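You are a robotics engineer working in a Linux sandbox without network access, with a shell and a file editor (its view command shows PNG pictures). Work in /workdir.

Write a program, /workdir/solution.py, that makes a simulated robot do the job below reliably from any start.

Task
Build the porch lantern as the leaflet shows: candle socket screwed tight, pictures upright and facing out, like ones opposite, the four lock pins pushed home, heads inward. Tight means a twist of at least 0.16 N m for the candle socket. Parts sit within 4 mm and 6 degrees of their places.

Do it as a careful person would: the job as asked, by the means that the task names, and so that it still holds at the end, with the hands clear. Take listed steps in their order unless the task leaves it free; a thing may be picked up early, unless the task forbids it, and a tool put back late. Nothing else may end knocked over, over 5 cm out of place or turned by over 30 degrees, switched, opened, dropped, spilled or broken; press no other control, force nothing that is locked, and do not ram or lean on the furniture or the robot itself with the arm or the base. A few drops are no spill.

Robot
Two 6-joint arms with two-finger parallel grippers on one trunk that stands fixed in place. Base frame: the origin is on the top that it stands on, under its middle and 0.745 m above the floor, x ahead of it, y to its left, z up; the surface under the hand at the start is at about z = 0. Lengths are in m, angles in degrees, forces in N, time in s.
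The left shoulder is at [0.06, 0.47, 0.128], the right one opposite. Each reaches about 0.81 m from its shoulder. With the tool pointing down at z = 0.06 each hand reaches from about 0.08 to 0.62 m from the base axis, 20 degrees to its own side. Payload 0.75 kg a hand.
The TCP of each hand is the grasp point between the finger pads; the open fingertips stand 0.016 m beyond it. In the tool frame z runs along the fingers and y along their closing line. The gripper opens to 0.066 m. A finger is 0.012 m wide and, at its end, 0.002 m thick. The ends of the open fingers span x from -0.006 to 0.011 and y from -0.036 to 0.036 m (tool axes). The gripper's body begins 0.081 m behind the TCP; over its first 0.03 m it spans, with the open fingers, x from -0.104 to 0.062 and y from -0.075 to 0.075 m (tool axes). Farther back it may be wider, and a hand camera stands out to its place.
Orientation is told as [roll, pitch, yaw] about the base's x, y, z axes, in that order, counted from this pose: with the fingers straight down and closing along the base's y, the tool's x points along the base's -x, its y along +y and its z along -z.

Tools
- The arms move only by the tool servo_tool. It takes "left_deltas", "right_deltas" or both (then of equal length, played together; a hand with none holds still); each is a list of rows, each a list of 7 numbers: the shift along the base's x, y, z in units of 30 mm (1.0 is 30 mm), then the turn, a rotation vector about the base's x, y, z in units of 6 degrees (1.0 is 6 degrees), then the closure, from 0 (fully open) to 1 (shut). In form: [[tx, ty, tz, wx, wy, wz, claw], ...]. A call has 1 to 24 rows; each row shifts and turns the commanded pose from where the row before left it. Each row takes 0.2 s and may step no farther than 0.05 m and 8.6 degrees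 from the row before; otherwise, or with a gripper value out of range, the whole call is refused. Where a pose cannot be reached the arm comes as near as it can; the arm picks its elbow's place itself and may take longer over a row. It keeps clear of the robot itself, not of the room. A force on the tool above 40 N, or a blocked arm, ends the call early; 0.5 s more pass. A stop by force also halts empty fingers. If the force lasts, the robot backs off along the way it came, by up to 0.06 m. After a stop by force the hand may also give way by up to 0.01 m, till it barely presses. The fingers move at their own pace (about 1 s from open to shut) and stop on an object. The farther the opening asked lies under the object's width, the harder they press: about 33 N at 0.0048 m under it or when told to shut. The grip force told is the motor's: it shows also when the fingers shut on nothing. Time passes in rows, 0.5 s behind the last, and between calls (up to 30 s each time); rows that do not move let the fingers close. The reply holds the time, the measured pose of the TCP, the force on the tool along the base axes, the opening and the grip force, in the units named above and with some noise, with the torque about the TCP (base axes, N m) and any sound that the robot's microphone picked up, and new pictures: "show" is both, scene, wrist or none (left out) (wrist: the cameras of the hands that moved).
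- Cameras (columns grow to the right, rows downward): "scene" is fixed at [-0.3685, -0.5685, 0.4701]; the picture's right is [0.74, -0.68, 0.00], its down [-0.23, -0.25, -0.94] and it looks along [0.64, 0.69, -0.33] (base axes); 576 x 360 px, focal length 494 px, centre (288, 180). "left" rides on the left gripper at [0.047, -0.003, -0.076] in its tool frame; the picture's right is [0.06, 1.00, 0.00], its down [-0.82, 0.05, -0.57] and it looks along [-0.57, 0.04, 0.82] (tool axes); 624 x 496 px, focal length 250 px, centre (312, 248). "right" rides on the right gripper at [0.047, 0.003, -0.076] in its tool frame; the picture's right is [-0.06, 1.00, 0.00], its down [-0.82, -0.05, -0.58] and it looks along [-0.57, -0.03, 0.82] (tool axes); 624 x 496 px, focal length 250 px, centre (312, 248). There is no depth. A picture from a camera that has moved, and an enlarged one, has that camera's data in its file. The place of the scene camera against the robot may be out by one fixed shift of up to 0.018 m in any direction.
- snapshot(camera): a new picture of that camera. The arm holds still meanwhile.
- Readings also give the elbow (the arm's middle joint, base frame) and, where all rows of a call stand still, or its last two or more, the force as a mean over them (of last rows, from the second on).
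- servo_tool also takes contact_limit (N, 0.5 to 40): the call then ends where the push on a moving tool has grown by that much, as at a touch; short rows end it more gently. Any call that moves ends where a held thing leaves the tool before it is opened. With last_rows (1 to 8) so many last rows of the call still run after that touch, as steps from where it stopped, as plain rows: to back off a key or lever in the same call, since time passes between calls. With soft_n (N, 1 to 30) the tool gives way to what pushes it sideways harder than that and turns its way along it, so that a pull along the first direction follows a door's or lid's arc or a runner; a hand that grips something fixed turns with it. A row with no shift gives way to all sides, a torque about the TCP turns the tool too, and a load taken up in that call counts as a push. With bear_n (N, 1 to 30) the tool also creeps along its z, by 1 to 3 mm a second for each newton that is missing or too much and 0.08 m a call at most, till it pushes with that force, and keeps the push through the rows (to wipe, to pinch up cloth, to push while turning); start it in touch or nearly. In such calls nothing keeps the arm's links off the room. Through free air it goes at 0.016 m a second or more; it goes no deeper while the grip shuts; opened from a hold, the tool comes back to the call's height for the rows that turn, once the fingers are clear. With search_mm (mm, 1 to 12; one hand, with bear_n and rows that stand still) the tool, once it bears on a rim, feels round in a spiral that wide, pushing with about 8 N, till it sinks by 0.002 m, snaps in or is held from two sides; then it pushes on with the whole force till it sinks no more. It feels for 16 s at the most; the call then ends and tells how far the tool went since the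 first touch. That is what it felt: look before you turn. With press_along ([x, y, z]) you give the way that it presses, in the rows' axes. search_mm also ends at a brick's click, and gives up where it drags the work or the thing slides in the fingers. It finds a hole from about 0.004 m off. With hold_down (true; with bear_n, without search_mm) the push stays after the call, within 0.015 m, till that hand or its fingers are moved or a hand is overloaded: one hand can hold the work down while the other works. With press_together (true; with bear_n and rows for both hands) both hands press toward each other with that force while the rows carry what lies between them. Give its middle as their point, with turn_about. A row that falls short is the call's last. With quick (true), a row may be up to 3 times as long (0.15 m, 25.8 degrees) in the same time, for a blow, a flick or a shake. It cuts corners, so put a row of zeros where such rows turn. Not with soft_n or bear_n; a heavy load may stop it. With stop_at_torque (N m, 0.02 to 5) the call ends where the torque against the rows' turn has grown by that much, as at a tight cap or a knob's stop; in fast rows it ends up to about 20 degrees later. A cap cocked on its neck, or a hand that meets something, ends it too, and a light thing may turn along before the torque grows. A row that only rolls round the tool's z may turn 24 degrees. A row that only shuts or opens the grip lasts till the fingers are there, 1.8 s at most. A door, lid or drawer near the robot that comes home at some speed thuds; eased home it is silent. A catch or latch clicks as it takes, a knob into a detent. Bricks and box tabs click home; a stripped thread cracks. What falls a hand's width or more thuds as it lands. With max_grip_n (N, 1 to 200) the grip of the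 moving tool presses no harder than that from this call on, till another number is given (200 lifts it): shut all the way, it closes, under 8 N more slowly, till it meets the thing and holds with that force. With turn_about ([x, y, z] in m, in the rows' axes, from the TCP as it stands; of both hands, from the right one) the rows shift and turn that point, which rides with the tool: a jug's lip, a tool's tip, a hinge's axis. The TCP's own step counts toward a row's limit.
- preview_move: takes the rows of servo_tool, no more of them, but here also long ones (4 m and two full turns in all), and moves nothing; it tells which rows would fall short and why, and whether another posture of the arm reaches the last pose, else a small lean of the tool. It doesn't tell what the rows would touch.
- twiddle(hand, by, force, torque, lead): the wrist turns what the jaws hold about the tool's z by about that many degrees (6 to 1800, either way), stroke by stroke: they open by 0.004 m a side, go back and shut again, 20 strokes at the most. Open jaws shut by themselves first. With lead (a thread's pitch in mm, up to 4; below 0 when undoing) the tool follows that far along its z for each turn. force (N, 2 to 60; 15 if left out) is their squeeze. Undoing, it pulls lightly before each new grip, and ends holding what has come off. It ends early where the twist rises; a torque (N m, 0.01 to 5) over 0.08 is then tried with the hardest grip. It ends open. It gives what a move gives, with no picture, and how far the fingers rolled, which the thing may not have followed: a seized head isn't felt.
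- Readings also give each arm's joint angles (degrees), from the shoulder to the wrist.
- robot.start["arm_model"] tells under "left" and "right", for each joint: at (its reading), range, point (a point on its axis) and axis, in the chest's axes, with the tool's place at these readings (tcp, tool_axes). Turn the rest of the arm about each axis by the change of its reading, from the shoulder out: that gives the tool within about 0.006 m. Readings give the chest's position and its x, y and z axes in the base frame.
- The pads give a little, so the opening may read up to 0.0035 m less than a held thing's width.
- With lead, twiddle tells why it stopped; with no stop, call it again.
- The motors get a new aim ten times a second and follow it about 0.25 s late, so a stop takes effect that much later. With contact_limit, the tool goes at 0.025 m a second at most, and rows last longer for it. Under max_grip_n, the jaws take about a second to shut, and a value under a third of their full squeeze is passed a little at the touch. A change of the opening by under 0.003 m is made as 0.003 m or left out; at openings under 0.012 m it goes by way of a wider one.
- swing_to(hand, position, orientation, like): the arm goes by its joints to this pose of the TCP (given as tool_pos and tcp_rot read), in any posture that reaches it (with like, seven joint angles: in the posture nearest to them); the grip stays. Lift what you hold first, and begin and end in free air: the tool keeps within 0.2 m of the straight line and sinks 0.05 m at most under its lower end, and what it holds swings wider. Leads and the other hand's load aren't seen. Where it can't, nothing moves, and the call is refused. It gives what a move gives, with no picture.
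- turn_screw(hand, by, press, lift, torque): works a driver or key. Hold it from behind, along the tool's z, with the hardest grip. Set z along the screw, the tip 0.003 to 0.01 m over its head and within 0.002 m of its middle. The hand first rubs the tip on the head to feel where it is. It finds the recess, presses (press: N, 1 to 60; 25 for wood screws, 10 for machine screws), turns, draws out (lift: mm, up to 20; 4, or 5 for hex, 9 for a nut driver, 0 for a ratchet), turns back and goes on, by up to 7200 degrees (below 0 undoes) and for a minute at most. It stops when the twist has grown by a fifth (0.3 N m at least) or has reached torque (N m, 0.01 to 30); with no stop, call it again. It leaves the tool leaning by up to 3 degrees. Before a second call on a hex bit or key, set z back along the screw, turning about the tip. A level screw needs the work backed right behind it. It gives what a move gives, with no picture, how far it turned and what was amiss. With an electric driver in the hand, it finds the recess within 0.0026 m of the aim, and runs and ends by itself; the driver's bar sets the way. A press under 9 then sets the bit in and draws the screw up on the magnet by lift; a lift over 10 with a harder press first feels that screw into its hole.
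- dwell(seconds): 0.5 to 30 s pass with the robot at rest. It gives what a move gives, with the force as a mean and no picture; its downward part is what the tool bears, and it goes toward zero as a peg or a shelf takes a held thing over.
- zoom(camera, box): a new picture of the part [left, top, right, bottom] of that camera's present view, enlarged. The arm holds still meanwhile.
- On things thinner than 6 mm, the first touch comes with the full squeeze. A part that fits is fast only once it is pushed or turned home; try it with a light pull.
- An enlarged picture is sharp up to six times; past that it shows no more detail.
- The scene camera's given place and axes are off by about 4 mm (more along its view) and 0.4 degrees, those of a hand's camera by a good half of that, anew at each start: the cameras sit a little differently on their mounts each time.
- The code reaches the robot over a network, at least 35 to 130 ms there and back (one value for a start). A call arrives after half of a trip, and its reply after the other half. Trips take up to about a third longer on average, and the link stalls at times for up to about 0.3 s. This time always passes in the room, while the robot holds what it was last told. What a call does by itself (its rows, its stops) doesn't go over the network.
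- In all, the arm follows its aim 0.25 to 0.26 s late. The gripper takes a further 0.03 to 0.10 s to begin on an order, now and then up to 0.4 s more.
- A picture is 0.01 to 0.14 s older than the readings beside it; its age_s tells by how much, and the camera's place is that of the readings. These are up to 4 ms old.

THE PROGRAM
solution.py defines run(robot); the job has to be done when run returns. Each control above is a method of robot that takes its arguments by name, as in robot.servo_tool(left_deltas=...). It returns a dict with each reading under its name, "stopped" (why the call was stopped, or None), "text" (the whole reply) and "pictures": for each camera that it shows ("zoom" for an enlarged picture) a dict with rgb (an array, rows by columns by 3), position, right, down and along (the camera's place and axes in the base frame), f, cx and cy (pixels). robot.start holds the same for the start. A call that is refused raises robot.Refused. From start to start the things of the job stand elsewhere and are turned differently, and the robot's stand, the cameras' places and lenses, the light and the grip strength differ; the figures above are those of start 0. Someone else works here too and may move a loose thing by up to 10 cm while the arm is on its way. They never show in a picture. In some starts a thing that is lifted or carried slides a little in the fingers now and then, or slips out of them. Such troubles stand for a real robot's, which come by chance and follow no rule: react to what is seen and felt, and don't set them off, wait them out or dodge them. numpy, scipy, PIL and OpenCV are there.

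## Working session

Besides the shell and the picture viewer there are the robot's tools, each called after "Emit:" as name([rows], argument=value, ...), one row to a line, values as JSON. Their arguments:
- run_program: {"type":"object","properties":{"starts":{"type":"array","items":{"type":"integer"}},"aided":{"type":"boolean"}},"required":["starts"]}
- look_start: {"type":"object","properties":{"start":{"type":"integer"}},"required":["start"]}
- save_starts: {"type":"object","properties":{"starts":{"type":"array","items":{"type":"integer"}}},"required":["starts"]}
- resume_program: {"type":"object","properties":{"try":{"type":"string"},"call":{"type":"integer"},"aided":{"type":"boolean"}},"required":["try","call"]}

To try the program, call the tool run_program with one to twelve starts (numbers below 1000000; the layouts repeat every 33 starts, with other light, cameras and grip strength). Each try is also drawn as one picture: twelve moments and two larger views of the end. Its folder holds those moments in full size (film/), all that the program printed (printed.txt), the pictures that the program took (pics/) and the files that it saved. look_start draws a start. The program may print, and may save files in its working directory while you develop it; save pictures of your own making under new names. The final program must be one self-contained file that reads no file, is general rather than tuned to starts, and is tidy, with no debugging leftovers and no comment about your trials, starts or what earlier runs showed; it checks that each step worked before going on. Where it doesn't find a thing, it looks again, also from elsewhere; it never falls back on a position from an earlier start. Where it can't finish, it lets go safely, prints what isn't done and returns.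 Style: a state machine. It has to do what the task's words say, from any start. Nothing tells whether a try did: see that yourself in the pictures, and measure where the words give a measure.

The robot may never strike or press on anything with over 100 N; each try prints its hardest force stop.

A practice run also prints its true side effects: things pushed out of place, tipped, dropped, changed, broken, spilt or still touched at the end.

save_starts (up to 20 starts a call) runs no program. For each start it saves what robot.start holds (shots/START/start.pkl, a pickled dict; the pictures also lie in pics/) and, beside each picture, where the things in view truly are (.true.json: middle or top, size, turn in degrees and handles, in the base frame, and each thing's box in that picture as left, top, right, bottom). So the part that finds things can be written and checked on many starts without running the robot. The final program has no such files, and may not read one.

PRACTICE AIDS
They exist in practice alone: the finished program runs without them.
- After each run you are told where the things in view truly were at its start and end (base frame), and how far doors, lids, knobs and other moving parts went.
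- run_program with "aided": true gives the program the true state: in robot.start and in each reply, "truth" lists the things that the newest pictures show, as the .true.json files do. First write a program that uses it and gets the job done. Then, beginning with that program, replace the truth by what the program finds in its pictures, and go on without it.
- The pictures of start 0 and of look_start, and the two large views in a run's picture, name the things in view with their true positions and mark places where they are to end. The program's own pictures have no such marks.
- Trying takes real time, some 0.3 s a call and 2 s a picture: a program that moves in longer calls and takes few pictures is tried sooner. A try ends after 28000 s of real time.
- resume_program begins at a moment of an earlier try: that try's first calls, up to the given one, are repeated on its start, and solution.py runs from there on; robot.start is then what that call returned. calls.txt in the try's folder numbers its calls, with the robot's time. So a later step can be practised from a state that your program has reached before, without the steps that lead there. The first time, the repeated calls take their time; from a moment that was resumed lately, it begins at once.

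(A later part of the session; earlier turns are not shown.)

```bash
cd /workdir; sed -n 1,330p src/z_job.py
```

```text
# ---------------------------------------------------------------- the job

TIGHT = 0.29
TIGHT_WHEN_SLIPPING = 0.23
HOME = 2.5 * MM
NEARLY_HOME = 3.5 * MM
JAMMING = {PANEL: 7.0, SOCKET: 7.0}
MOST_SETBACKS = 8
MOST_ROUNDS = 150
MOST_WINDING = 8 * 360 * DEG
PLAYS = {SOCKET: spread([0.3, 0.3, 1.5], 0.5), CANDLE: spread([0.5, 0.5, 2], [0.7, 0.7, 5]),
         POST: spread(0.3, [0.5, 0.5, 1.5]), PANEL: spread(0.6, 0.5), FRAME: spread(0.8, 0.4),
         PIN: spread([2, 0.4, 0.4], 3)}
JOSTLED = spread([1, 1, 0.05], [0.05, 0.05, 0.6])


class Job:
    """The state machine. Each state is a method that returns the next state.

    `choose` settles what comes next. A part goes by `approach`, `grasp`, `carry`, `align`, `insert`,
    `press`, `release` and `verify`. A state whose check fails leads to `recover`.
    """

    def __init__(self, robot):
        self.world = World()
        self.link = Link(robot, self.world)
        self.left, self.right = (Arm(self.world, self.link, name) for name in ('left', 'right'))
        self.eyes = Eyes(self.world, self.link)
        add = self.world.add
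        self.base, self.frame = add('base', BASE), add('frame', FRAME)
        self.socket, self.candle = add('socket', SOCKET), add('candle', CANDLE)
        self.holder, self.rack = add('post holder', POST_HOLDER), add('panel holder', PANEL_HOLDER)
        self.leaflet = add('leaflet', LEAFLET)
        self.posts = [add('post', POST) for _ in range(4)]
        self.panels = [add('panel', UNREAD_PANEL) for _ in range(4)]
        self.pins = [add('pin', PIN) for _ in range(4)]
        self.parts = [self.socket, self.candle, *self.posts, *self.panels, self.frame, *self.pins]
        self.post_seats = [post_seat(self.base, corner) for corner in range(4)]
        self.panel_seats, self.frame_seats, self.pin_seats = [], [], []
        self.state, self.move, self.passed, self.finds = 'calibrate', None, set(), []
        self.rounds, self.setbacks, self.wound, self.tries = 0, 0, 0.0, collections.Counter()

    def run(self):
        while self.state:
            try:
                self.state = getattr(self, self.state)()
            except (StepFailed, ValueError) as failure:
                print(f'{self.state}: {failure}')
                self.setbacks += 1
                self.state = 'recover' if self.setbacks < MOST_SETBACKS else 'give_up'

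    # ------------------------------------------------------------ helpers

    def other(self, arm):
        return self.right if arm is self.left else self.left

    def park(self, arm):
        joints = np.array([-25 * arm.side, -42, 108, 0, 80, 0]) * DEG
        if norm(joints - arm.joints) > 0.1:
            travel(arm, joints)

    def free_arm(self, point):
        """The empty hand that is nearest to a point, with the other one out of its way."""
        arm = nearest_arm([arm for arm in self.world.arms if not arm.held], point)
        if not self.other(arm).held:
            self.park(self.other(arm))
        return arm

    def noise(self):
        return min(0.5 * self.setbacks, 2)

    def back_off(self, arm, opening):
        """Opens the fingers and draws the hand back."""
        arm.held = None
        arm.set_opening(min(opening, WIDEST))
        arm.shift(-arm.pose()[:3, 2] * STANDOFF, 6 * MM)

    # ------------------------------------------------------------ getting to know the table

    def calibrate(self):
        """Finds the base and learns from it how the arms truly stand."""
        self.world.floor, self.world.area[1, 0] = TALLEST, 0.52
        self.base.known = False
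        for arm in self.world.arms:
            arm.doubt_calibration()
        self.park(self.right)
        for _ in range(8):
            if not self.base.known:
                self.eyes.scan(self.left, [self.base], np.array([0.34, 0.08, 0]))
        if not self.base.known:
            raise StepFailed('the base was not found')
        album = self.eyes.calibrate(self.left, self.base, 6)
        self.park(self.left)
        album += self.eyes.calibrate(self.right, self.base, 6)
        self.eyes.recalibrate(self.base, album)
        self.passed.add('calibrate')
        return 'survey'

    def survey(self):
        """Looks over the table till every thing is found, first round where a lost one was last."""
        wanted = [body for body in self.world.bodies if not body.known and body is not self.rack]
        if 'survey' in self.passed:
            wanted = [body for body in wanted if body is not self.leaflet]
        self.finds += [body for body in wanted if body not in self.finds
                       and (body.shape in (PIN, FRAME) or body.last_place is not None)]
        self.eyes.times_seen[:] = 0
        for view, side in enumerate([-1] * 3 + [1] * 4 + [-1, -1, 1, 1] * 3):
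            missing = [body for body in wanted if not body.known]
            if not missing:
                break
            self.world.floor = min(max(2 * body.shape.half[2] for body in missing) + 0.06, TALLEST)
            focus = missing[0].last_place if view < 5 else None
            rails = [panel.middle() for panel in self.panels if panel.known]
            if rails and not self.rack.known and view % 3:
                focus = rails[0]
            self.eyes.scan(self.free_arm(np.array([0.3, side, 0]) if focus is None else focus), missing, focus)
            self.fill_holders()
        self.passed.add('survey')
        self.world.floor, self.world.area = 0.0, WORK_AREA
        missing = [body for body in wanted if not body.known and body is not self.leaflet]
        if missing:
            raise StepFailed(f'the {missing[0].name} was not found')
        return 'choose'

    def study_finds(self):
        """Looks at a new find from close by, since a small thing and the turn of a square one are easily mistaken."""
        body, lines = self.finds.pop(), []
        arm = self.free_arm(body.middle())
        self.passed.discard(body)
        for _ in range(4 if body.known else 0):
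            self.eyes.aim(arm, body.corners(), [body], unlike=lines, steep=0.65)
            lines.append(self.eyes.line_of_sight(arm.camera, body.corners()))
            if body in self.eyes.look(arm.camera, [body], margin=0.03):
                if not (body.twins and self.eyes.orient(body)) and (len(lines) > 1 or tilt_of(body.pose()) < 3 * DEG):
                    break
            elif len(lines) > 1 and self.setbacks < 3:
                body.lose()
                raise StepFailed(f'what seemed to be the {body.name} is none')
        return 'choose'

    def seek(self):
        """Looks for a thing that the pictures no longer show where it was, with the hands kept high."""
        body = min(self.doubted(), key=lambda one: one.parent is not None)
        body.agreement = TRUSTED
        if body.parent is None and body in self.parts:
            body.lose()
        elif body.parent is None:
            self.world.floor = TALLEST
            for arm in self.world.arms:
                self.park(arm)
            if not self.eyes.relocate(self.free_arm(body.middle()), body) and (body.load() or body is self.base):
                body.miss()
                raise StepFailed(f'the {body.name} was not found again')
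        else:
            body.loosen(body.slack)
            if not self.examine(body, self.free_arm(body.middle()), 2):
                body.lose()
            elif body.seat and body is not self.socket:
                body.fast = body.seat.shortfall(body) < NEARLY_HOME
        return 'choose'

    def doubted(self):
        return [body for body in self.world.bodies if body.known and body.agreement < DOUBTED
                and body not in (self.left.held, self.right.held)]

    def fill_holders(self):
        """A found holder tells where its posts are, and the panels where their holder is."""
        if self.holder.known and 'posts' not in self.passed:
            self.passed.add('posts')
            for post, place in zip(self.posts, POST_PLACES):
                post.put(self.holder, self.holder.pose() @ pose(place * MM), IN_HOLDER)
                post.sunk = POST_FOOT * MM
                post.doubt_among(QUARTERS)
        if all(panel.known for panel in self.panels) and not self.rack.known:
            self.place_rack(np.array([apply(panel.pose(), UP * PANEL_HEIGHT * MM) for panel in self.panels]))

    def place_rack(self, rails):
        """Sets the panels' holder under their top rails; a rail that is out of line is sought anew."""
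        across = np.linalg.svd(rails[:, :2] - rails[:, :2].mean(0))[2][0]
        normals = np.array([panel.pose()[:2, 1] for panel in self.panels])
        normal = np.sign(normals @ across) @ normals
        where = pose(rails.mean(0) * (1, 1, 0), rot_z(np.arctan2(-normal[0], normal[1])))
        tops = np.array(sorted(apply(inverse(where), rails)[:, :2] / MM, key=lambda top: top[1]))
        if np.abs(tops - np.c_[np.zeros(4), RACK_SLOTS]).max() > 18:
            self.panels[norm(rails - np.median(rails, axis=0), axis=1).argmax()].known = False
            return
        self.rack.put(None, where, spread([7, 5, 0.3], [0.1, 0.1, 2.5]), SHOVED)
        for panel, slot, top in zip(self.panels, RACK_SLOTS, tops):
            lean = np.clip((slot - top[1]) / PANEL_HEIGHT, -3 * DEG, 3 * DEG)
            panel.put(self.rack, where @ pose(np.array([0, slot, RACK_FLOOR]) * MM, rot_x(lean)), IN_RACK)
            panel.sunk = 18 * MM

    def study_posts(self):
        """Looks at the posts' heads from three sides for their grooves and holes."""
        posts, arm, lines = self.holder.load(), self.free_arm(self.holder.middle()), []
        for _ in range(3):
            heads = np.vstack([apply(post.pose(), box(12, 12, 110, POST_TOP) * MM) for post in posts])
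            self.eyes.aim(arm, heads, posts, (0.16, 0.26), lines, steep=0.65)
            self.eyes.look(arm.camera, [self.holder], heads)
            for post in posts:
                self.eyes.orient(post)
            lines.append(self.eyes.line_of_sight(arm.camera, heads))
        if not all(post.votes.any() for post in posts):
            raise StepFailed('the grooves of the posts were not made out')
        return 'choose'

    def study_panels(self):
        """Reads the panels' pictures, and settles their sides by the way the frame is best put on."""
        for attempt in range(12):
            unread = [panel for panel in self.panels if not panel.kind]
            if not unread:
                break
            panel = unread[attempt % len(unread)]
            likely = next((other.pose()[:3, 1] for other in self.panels if other.kind), panel.middle())
            turned_away = (panel.pose()[:3, 1] @ likely < 0) != (attempt % 3 == 2)
            where, arm = panel.pose() @ pose(rotation=rot_z(np.pi * turned_away)), self.free_arm(panel.middle())
            self.eyes.aim(arm, apply(where, OVER_MOTIF[::7]), distances=(0.2, 0.34), steep=0.85, front=-where[:3, 1])
            self.eyes.look(arm.camera, [self.rack, *unread], np.vstack([panel.corners() for panel in self.panels]))
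            for panel in unread:
                self.eyes.identify(panel)
        kinds = collections.Counter(panel.kind for panel in self.panels)
        if kinds['maple'] != 2 or kinds['pine'] != 2:
            for panel in self.panels:
                if kinds[panel.kind] > 2:
                    panel.kind, panel.shape = None, UNREAD_PANEL
            raise StepFailed('the pictures on the panels were not made out')
        posts = [seat.body for seat in self.post_seats]
        quarter = min((0, 1), key=lambda first: Planner(
            self.world, [self.frame], [frame_seat(self.base, posts, first + half) for half in (0, 2)]).best()[0])
        self.frame_seats = [frame_seat(self.base, posts, quarter + half) for half in (0, 2)]
        self.panel_seats = [panel_seat(self.base, posts, (quarter + side) % 4) for side in range(4)]
        self.pin_seats = [pin_seat(post) for post in posts]
        return 'choose'

    # ------------------------------------------------------------ settling what comes next

    def next_step(self):
        """The parts and the seats of the first step of the leaflet that is not done."""
        maples, pines = ([panel for panel in self.panels if panel.kind in (kind, None)] for kind in ('maple', 'pine'))
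        steps = [([self.socket], socket_seats(self.base)), ([self.candle], candle_seats(self.socket)),
                 (self.posts, self.post_seats), (maples, self.panel_seats[::2]), (pines, self.panel_seats[1::2]),
                 ([self.frame], self.frame_seats), (self.pins, self.pin_seats)]
        for parts, seats in steps:
            bodies = [body for body in parts if not body.seat]
            if bodies:
                return bodies, [seat for seat in seats if not seat.body]
        return [], []

    def room_making_move(self):
        """A move that clears the place where the lantern is to stand, or draws a far base there."""
        small = [self.socket, self.candle, *self.pins]
        for body in (*small, self.base):
            if body in self.passed or body.seat or self.tries[body] == 3 or self.socket.seat and body not in self.pins:
                continue
            self.tries[body] += 1
            goal = self.base.pose() if self.socket.seat else \
                building_place(self.world, self.base, small if body in small else [])
            future = [(blend(self.base.pose(), goal, share), BASE) for share in (0.5, 1)]
            if body in self.pins:
                move = plan_clearing(self.world, body, future + [(goal, LANTERN)], self.parts[:-4])
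            elif np.allclose(goal, self.base.pose()):
                move = None
            elif body in small:
                move = plan_clearing(self.world, body, future, [])
            else:
                move = Planner(self.world, [body], [Seat(None, goal)]).best()[1]
            if move:
                return move
            self.passed.add(body)
        return None

    def choose(self):
        """Settles which part comes next, and with which hand and grip."""
        self.rounds += 1
        if self.rounds > MOST_ROUNDS:
            return 'give_up'
        if 'calibrate' not in self.passed:
            return 'calibrate'
        self.world.floor = 0.0
        if self.doubted():
            return 'seek'
        if 'survey' not in self.passed or not all(body.known for body in (self.base, self.holder, *self.parts)):
            return 'survey'
        if self.finds:
            return 'study_finds'
        bodies, seats = self.next_step()
        started = [body for body in self.parts if body.seat and not body.fast]
        held = [arm.held for arm in self.world.arms if arm.held]
        self.move = None if held or started else self.room_making_move()
        if self.move:
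            return 'approach'
        if started:
            seat = started[0].seat
            self.move = Planner(self.world, started[:1], [seat], self.noise()).finish(seat, seat.shortfall(started[0]))
        elif not bodies:
            return 'inspect'
        elif bodies[0].shape is POST and not all(post.votes.any() for post in self.holder.load()):
            return 'study_posts'
        elif bodies[0] in self.panels and not self.panel_seats:
            return 'study_panels'
        else:
            strays = [] if held else [body for body in bodies if body.last_place is not None]
            self.move = strays and plan_move(self.world, strays, seats, self.noise()) \
                or plan_move(self.world, held or bodies, seats, self.noise())
        if not self.move:
            for body in started or bodies:
                body.agreement = 0.0
            raise StepFailed(f'no grip brings the {(started or bodies)[0].name} to its place')
        return 'carry' if held else 'approach'

    # ------------------------------------------------------------ taking a part

    def approach(self):
        """Brings the open hand to the part, and looks at it twice on the way."""
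        body, arm, grip = self.move.body, self.move.arm, self.move.grip
        if self.other(arm).held is not body:
            self.park(self.other(arm))
        arm.set_opening(grip.wide)
        for back in (70 * MM, STANDOFF):
            before = body.pose()
            joints = arm.joints_for(drawn_back(before @ grip.pose, back))
            if back > STANDOFF and Room(arm).clearance(joints) < 10 * MM:
                continue
            travel(arm, joints)
            if not any(body in self.eyes.look(arm.camera, [body], margin=margin) for margin in (0.025, 0.08)):
                body.miss()
                raise StepFailed(f'the {body.name} is not where it was')
            if body.twins and self.eyes.orient(body) or norm(difference(before, body.pose())[:3]) > 12 * MM:
                raise StepFailed(f'the {body.name} does not stand as planned')
        return 'pinch' if isinstance(grip, Pinch) else 'grasp'
```

```bash
cd /workdir; sed -n 330,660p src/z_job.py
```

```text
        return 'pinch' if isinstance(grip, Pinch) else 'grasp'

    def reach_in(self):
        """Moves the open fingers round the part."""
        arm, goal = self.move.arm, self.move.body.pose() @ self.move.grip.pose
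        if arm.advance(goal, apply(goal, [PINCH]), goal[:3, 2], 3.5 * MM, patience=12 * MM, most=12) > 3 * MM:
            arm.shift(-goal[:3, 2] * STANDOFF)
            raise StepFailed(f'the fingers did not get round the {self.move.body.name}')

    def grasp(self):
        """Closes the fingers on the part and takes it from where it is."""
        body, arm, grip = self.move.body, self.move.arm, self.move.grip
        body.failures[arm, grip] += 1
        self.reach_in()
        arm.set_opening(0)
        if not -3 * MM < arm.opening - grip.width < grip.skew + 0.6 * MM:
            self.back_off(arm, grip.wide)
            raise StepFailed(f'the fingers did not close on the {body.name}')
        giver = self.other(arm)
        body.origin = (body.parent, body.local, body.sunk, body.slack) if body.sunk else None
        take_in_hand(body, arm, grip)
        if body is self.base:
            return 'drag'
        if body.seat:
            return 'screw' if body is self.socket else 'press'
        if giver.held:
            self.back_off(giver, giver.grip.wide)
            self.park(giver)
            self.eyes.look(arm.camera, [body])
            return 'choose'
        self.eyes.look(arm.camera, [body])
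        arm.shift((body.pose()[:3, 2] if body.sunk else UP) * (body.sunk + HOVER))
        body.sunk = 0.0
        body.loosen(body.slack / 16)
        self.eyes.look(arm.camera, [body])
        return 'carry'

    def drag(self):
        """Slides the base over the table by its stud, with the finger tips resting on it."""
        self.move.arm.shift((self.move.seat.home() - self.base.pose())[:3, 3] * (1, 1, 0) - 1.5 * MM * UP)
        self.passed.add(self.base)
        return 'release'

    def carry(self):
        """Takes the part to just before its seat, or to where the other hand is to take it."""
        body, arm, seat = self.move.body, self.move.arm, self.move.seat
        self.park(self.other(arm))
        travel(arm, arm.joints_for((seat.home() if self.move.then else seat.waiting()) @ inverse(body.local)))
        body.loosen(body.slack / 36)
        if not self.move.then:
            return 'align' if seat.mates else 'press'
        for camera in (arm.camera, self.eyes.scene):
            self.eyes.look(camera, [body])
        self.move = self.move.then
        return 'approach'

    # ------------------------------------------------------------ putting it in

    def tool_goal(self, gap):
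        """The tool's pose that brings the held part to a gap before its first touch."""
        return self.move.seat.path(gap) @ inverse(self.move.body.local)

    def sight(self, cameras):
        """Measures the held part against its mates, as a whole and where they are to meet."""
        body, seat = self.move.body, self.move.seat
        pairs = np.stack([apply(body.pose(), seat.keys), seat.targets()], axis=1)
        for camera in cameras:
            self.eyes.look(camera, [body, *seat.mates], np.vstack([body.corners(), *pairs]), 0.02)
            for pair in pairs:
                if norm(seat.doubt(body)) > 0.4 * seat.play:
                    self.eyes.look(camera, [body, *seat.mates], pair, 0.02)

    def sight_from_aside(self, limits):
        """Lets the other hand look from new sides, once for each limit that the doubt is over, in plays."""
        body, arm, seat = self.move.body, self.move.arm, self.move.seat
        for limit in limits:
            doubt, observer = seat.doubt(body), self.other(arm)
            if norm(doubt) > limit * seat.play:
                points = np.vstack([apply(body.pose(), seat.keys), seat.targets()])
                points = np.vstack([points + offset for offset in box(8, 8, -4, 12) * MM])
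                future = arm.solids(arm.joints_for(self.tool_goal(self.move.short - seat.depth)))
                self.eyes.aim(observer, points, unlike=[doubt / norm(doubt)], extra=future, steep=0.4)
                self.sight([observer.camera])
        if self.base.agreement < DOUBTED + 0.1:
            self.base.miss()
            raise StepFailed('the base is not where it was')
        if norm(seat.doubt(body)) > 3 * seat.play:
            raise StepFailed(f'the pictures do not tell where the {body.name} is')

    def align(self):
        """Measures the part against its seat, by its own hand's camera and from the side."""
        self.sight([self.move.arm.camera, self.eyes.scene])
        self.sight_from_aside((0.55, 0.55, 1.3, 1.3))
        return 'insert'

    def feed(self, gap, step, way=None, **options):
        """Moves the held part along its seat's way to a gap; gives what is left of that way."""
        body, seat, goal = self.move.body, self.move.seat, self.tool_goal(gap)
        keys = apply(goal @ body.local, seat.keys if seat.mates else [(0, 0, 0)])
        return self.move.arm.advance(goal, keys, seat.heading() if way is None else way, step,
                                     most=JAMMING.get(body.shape, np.inf), **options)

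    def insert(self):
        """Starts the part in its seat, and feels whether it goes in."""
        body, arm, seat = self.move.body, self.move.arm, self.move.seat
        if body.shape is PIN:
            self.feed(HOVER / 2, 2 * MM, -UP)
        elif seat.lead_in and self.feed(seat.lead_in - 5 * MM, 2.5 * MM) > 2.5 * MM or self.feed(10 * MM, 3 * MM) > 4 * MM:
            raise StepFailed(f'the {body.name} met something on its way in')
        self.sight([arm.camera])
        if norm(seat.doubt(body)) > seat.play:
            self.sight([self.other(arm).camera])
        self.sight_from_aside((1.5, 1.5))
        reach = min(seat.depth - self.move.short, 7 * MM)
        if reach - self.feed(-reach, 1.8 * MM, guided=reach - 3 * MM) < min(3.5 * MM, seat.depth / 4):
            raise StepFailed(f'the {body.name} did not go in')
        body.seat, seat.body = seat, body
        return 'screw' if body is self.socket else 'press'

    def press(self):
        """Moves the part on till it is home, or as near to that as the hand can go.

        A panel outside its grooves would fall over, so it is let go only if it went in freely and shows there.
        """
        body, arm, seat, short = self.move.body, self.move.arm, self.move.seat, self.move.short
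        beyond = 0.0 if short else 4 * MM if seat.parent and seat.way[2] else 1.5 * MM
        left = self.feed(short - seat.depth - beyond, 5 * MM, guided=np.inf, patience=8 * MM)
        if body.shape is PANEL:
            cameras = (arm.camera, self.other(arm).camera, self.eyes.scene)
            if left > 20 * MM or not any(body in self.eyes.look(camera, [body, *seat.mates]) for camera in cameras):
                body.unseat()
                raise StepFailed('the panel does not run in its grooves')
        return 'release'

    def pinch(self):
        """Squeezes a pin home between its head and the far side of the tenon."""
        pin, arm, grip = self.move.body, self.move.arm, self.move.grip
        self.reach_in()
        arm.close_along(grip.width + 2 * MM, PINCHED, pin.seat.heading() * (grip.width - PINCHED) / 2)
        arm.set_opening(0)
        out = arm.opening + 1.2 * MM - PINCHED
        out, doubt = (max(out, 0), 0.5) if out > -1.5 * MM else (pin.seat.shortfall(pin) / 2, 8)
        pin.put(pin.seat.parent, pin.seat.home() @ pose((-out, 0, 0)), spread([doubt, 0.5, 0.5], 2), PLAYS[PIN])
        self.back_off(arm, arm.opening + SPARE)
        return 'verify'

    def screw(self):
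        """Turns the socket by one stroke, and presses on it so that the base does not turn along."""
        arm, tight = self.move.arm, False
        if tilt_of(arm.pose() @ inverse(self.move.grip.pose)) > 4 * DEG:
            self.wound += 90 * DEG
            return 'regrip'
        end = arm.joints[5] + Room(arm, [self.base]).free_roll(1, self.move.grip.wide)
        self.wound += max(end - arm.joints[5], 90 * DEG)
        for _ in range(6):
            arm.bear_down(9 * MM)
            if end - arm.joints[5] < 4 * DEG or not arm.roll(end - arm.joints[5], 5 * DEG, stop_at_torque=0.1):
                break
            tight = self.tighten(end)
            if tight:
                break
        self.base.loosen(spread([1, 1, 0], [0, 0, 2]))
        return 'release' if tight else 'regrip'

    def tighten(self, end):
        """Turns on in small steps while the socket resists; True once the twist is high, or stays fairly high."""
        arm, twists = self.move.arm, []
        arm.bear_down(9 * MM)
        for _ in range(int((end - arm.joints[5]) / (2 * DEG))):
            arm.roll(2 * DEG, 1.1 * DEG)
            twists.append(arm.twist())
            if twists[-1] > TIGHT or len(twists) > 7 and np.median(twists[-5:]) > TIGHT_WHEN_SLIPPING:
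                return True
            if len(twists) > 4 and max(twists[-3:]) < 0.12:
                break
        return False

    def regrip(self):
        """Lets go of the socket and turns the hand back for the next stroke."""
        arm, grip = self.move.arm, self.move.grip
        self.let_go(grip.wide)
        if self.wound > MOST_WINDING:
            self.socket.unseat()
            self.socket.sunk, self.wound = 8 * MM, 0.0
            raise StepFailed('the socket does not come tight')
        arm.roll(Room(arm, [self.base]).free_roll(-1, grip.wide), 8 * DEG)
        self.eyes.look(arm.camera, [self.socket, self.base])
        spin = yaw_of(inverse(self.socket.pose()) @ arm.pose() @ inverse(grip.pose))
        self.socket.put(self.base, self.socket.pose() @ pose(rotation=rot_z(spin)), PLAYS[SOCKET])
        return 'grasp'

    def let_go(self, opening):
        """Leaves the part in its seat or on the table."""
        body, arm, seat = self.move.body, self.move.arm, self.move.seat
        where = body.pose()
        arm.relax()
        if body.seat:
            out = max(seat.shortfall(body), 0) if body.shape in (PIN, SOCKET) else 0
            body.put(seat.parent, seat.home() @ pose(-seat.way * out), PLAYS[body.shape])
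            self.base.loosen(JOSTLED)
        else:
            resting = pose(where[:3, 3] * (1, 1, 0), rot_z(yaw_of(where)))
            body.put(None, resting, spread([1.5, 1.5, 0.3], [0.2, 0.2, 20 if arm.grip.skew else 5]), SHOVED)
        self.back_off(arm, opening)

    def release(self):
        """Lets go; how far in the part has come is then left to the pictures."""
        body, seat = self.move.body, self.move.seat
        out = max(seat.shortfall(body), 0) if body.shape is not PIN else 0
        self.let_go(self.move.grip.loose)
        if body.seat:
            body.loosen(spread(np.abs(seat.way) * (3 + out / MM / 2), 0))
        return 'verify'

    # ------------------------------------------------------------ checking

    def examine(self, body, arm, first_view=0):
        """Looks at a part, also from new places, till it is clear how it sits; False if it does not show.

        A look from above or from afar tells the height poorly, so a part that seems off is looked at again.
        """
        seen, lines, seat = False, [], body.seat
        for view in range(first_view, 4):
            if view > 1:
                self.eyes.aim(arm, body.corners(), [body], unlike=lines, steep=0.5)
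            camera = self.eyes.scene if view == 1 else arm.camera
            seen |= body in self.eyes.look(camera, [body, self.base], body.corners(), 0.03)
            lines.append(self.eyes.line_of_sight(arm.camera, body.corners()))
            if seen and (not seat or seat.depth_doubt(body) < MM):
                if not seat or view > 1 or not seat.way[2] or abs(seat.shortfall(body)) < HOME:
                    break
                body.loosen(spread([0, 0, 3], 0))
        if seat and seat.shortfall(body) < -5 * MM:
            body.put(seat.parent, seat.home(), PLAYS[body.shape])
            return False
        return seen

    def verify(self):
        """Checks that the part sits where it should; else it is pressed again, or taken out."""
        body, seat = self.move.body, self.move.body.seat
        if not self.examine(body, self.move.arm):
            body.miss()
            raise StepFailed(f'the {body.name} is not where it was left')
        if seat:
            out = seat.shortfall(body)
            if out > seat.depth - 2 * MM:
                body.unseat()
                body.sunk = max(seat.depth + seat.lead_in - out, 0) * abs(seat.way[2])
                raise StepFailed(f'the {body.name} is not in its seat')
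            body.fast = out < HOME
            if body.fast:
                self.setbacks = 0
            elif not self.move.short:
                raise StepFailed(f'the {body.name} stands {out / MM:.0f} mm out')
        return 'choose'

    def inspect(self):
        """Looks the finished lantern over, and takes the hands away."""
        arm = self.free_arm(self.base.middle())
        for pin in self.pins:
            pin.loosen(PLAYS[PIN])
        heads = np.vstack([pin.corners() for pin in self.pins])
        self.eyes.aim(arm, heads, self.pins, (0.2, 0.35), steep=0.9)
        self.eyes.look(arm.camera, [self.frame, *self.pins])
        for pin in self.pins:
            pin.fast = pin.seat.shortfall(pin) < NEARLY_HOME
        if not all(pin.fast for pin in self.pins):
            raise StepFailed('a pin has come out again')
        return 'finish'

    # ------------------------------------------------------------ when a step fails

    def recover(self):
        """Frees a held part from its seat, or the hand from a seated part, for a new try."""
        if self.move and not self.move.body.known:
            self.guess_fall(self.move.body, self.move.seat)
        for arm in self.world.arms:
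            arm.anchor()
            body, seat = arm.held, self.move and self.move.seat
            if body and (body.seat or body is self.base):
                self.let_go(arm.grip.loose)
            elif body:
                body.loosen(body.slack / 9)
                if seat and seat.mates and norm(seat.across() @ difference(seat.home(), body.pose())[:3]) < 0.03:
                    way_out = seat.depth + seat.lead_in + 12 * MM - seat.shortfall(body)
                    if way_out > -HOVER:
                        arm.shift(-seat.heading() * max(way_out, 5 * MM))
        return 'choose'

    def guess_fall(self, body, seat):
        """A part that slipped right over its holder or its seat is first sought there."""
        def over(where):
            return norm((where - body.pose())[:2, 3]) < 12 * MM
        if body.origin and over(body.origin[0].pose() @ body.origin[1]):
            holder, local, body.sunk, slack = body.origin
            body.put(holder, holder.pose() @ local, slack)
        elif seat and seat.mates and over(seat.home()):
            body.put(seat.parent, seat.home(), PLAYS[body.shape] + spread(np.abs(seat.way) * 8, 0))
            body.seat, seat.body = seat, body
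        body.agreement, self.move = 0.0, None

    def give_up(self):
        """Sets down what a hand still holds."""
        for arm in self.world.arms:
            with contextlib.suppress(StepFailed):
                if arm.held and not arm.held.seat and arm.held is not self.base:
                    set_down(arm)
            with contextlib.suppress(StepFailed):
                if arm.held:
                    self.back_off(arm, arm.grip.wide)
        return 'finish'

    def finish(self):
        for arm in self.world.arms:
            with contextlib.suppress(StepFailed):
                self.park(arm)
        undone = [body.name for body in self.parts if not body.fast]
        print('Not in place: ' + ', '.join(undone) if undone else 'The lantern is built.')
        return None


def run(robot):
    Job(robot).run()
```

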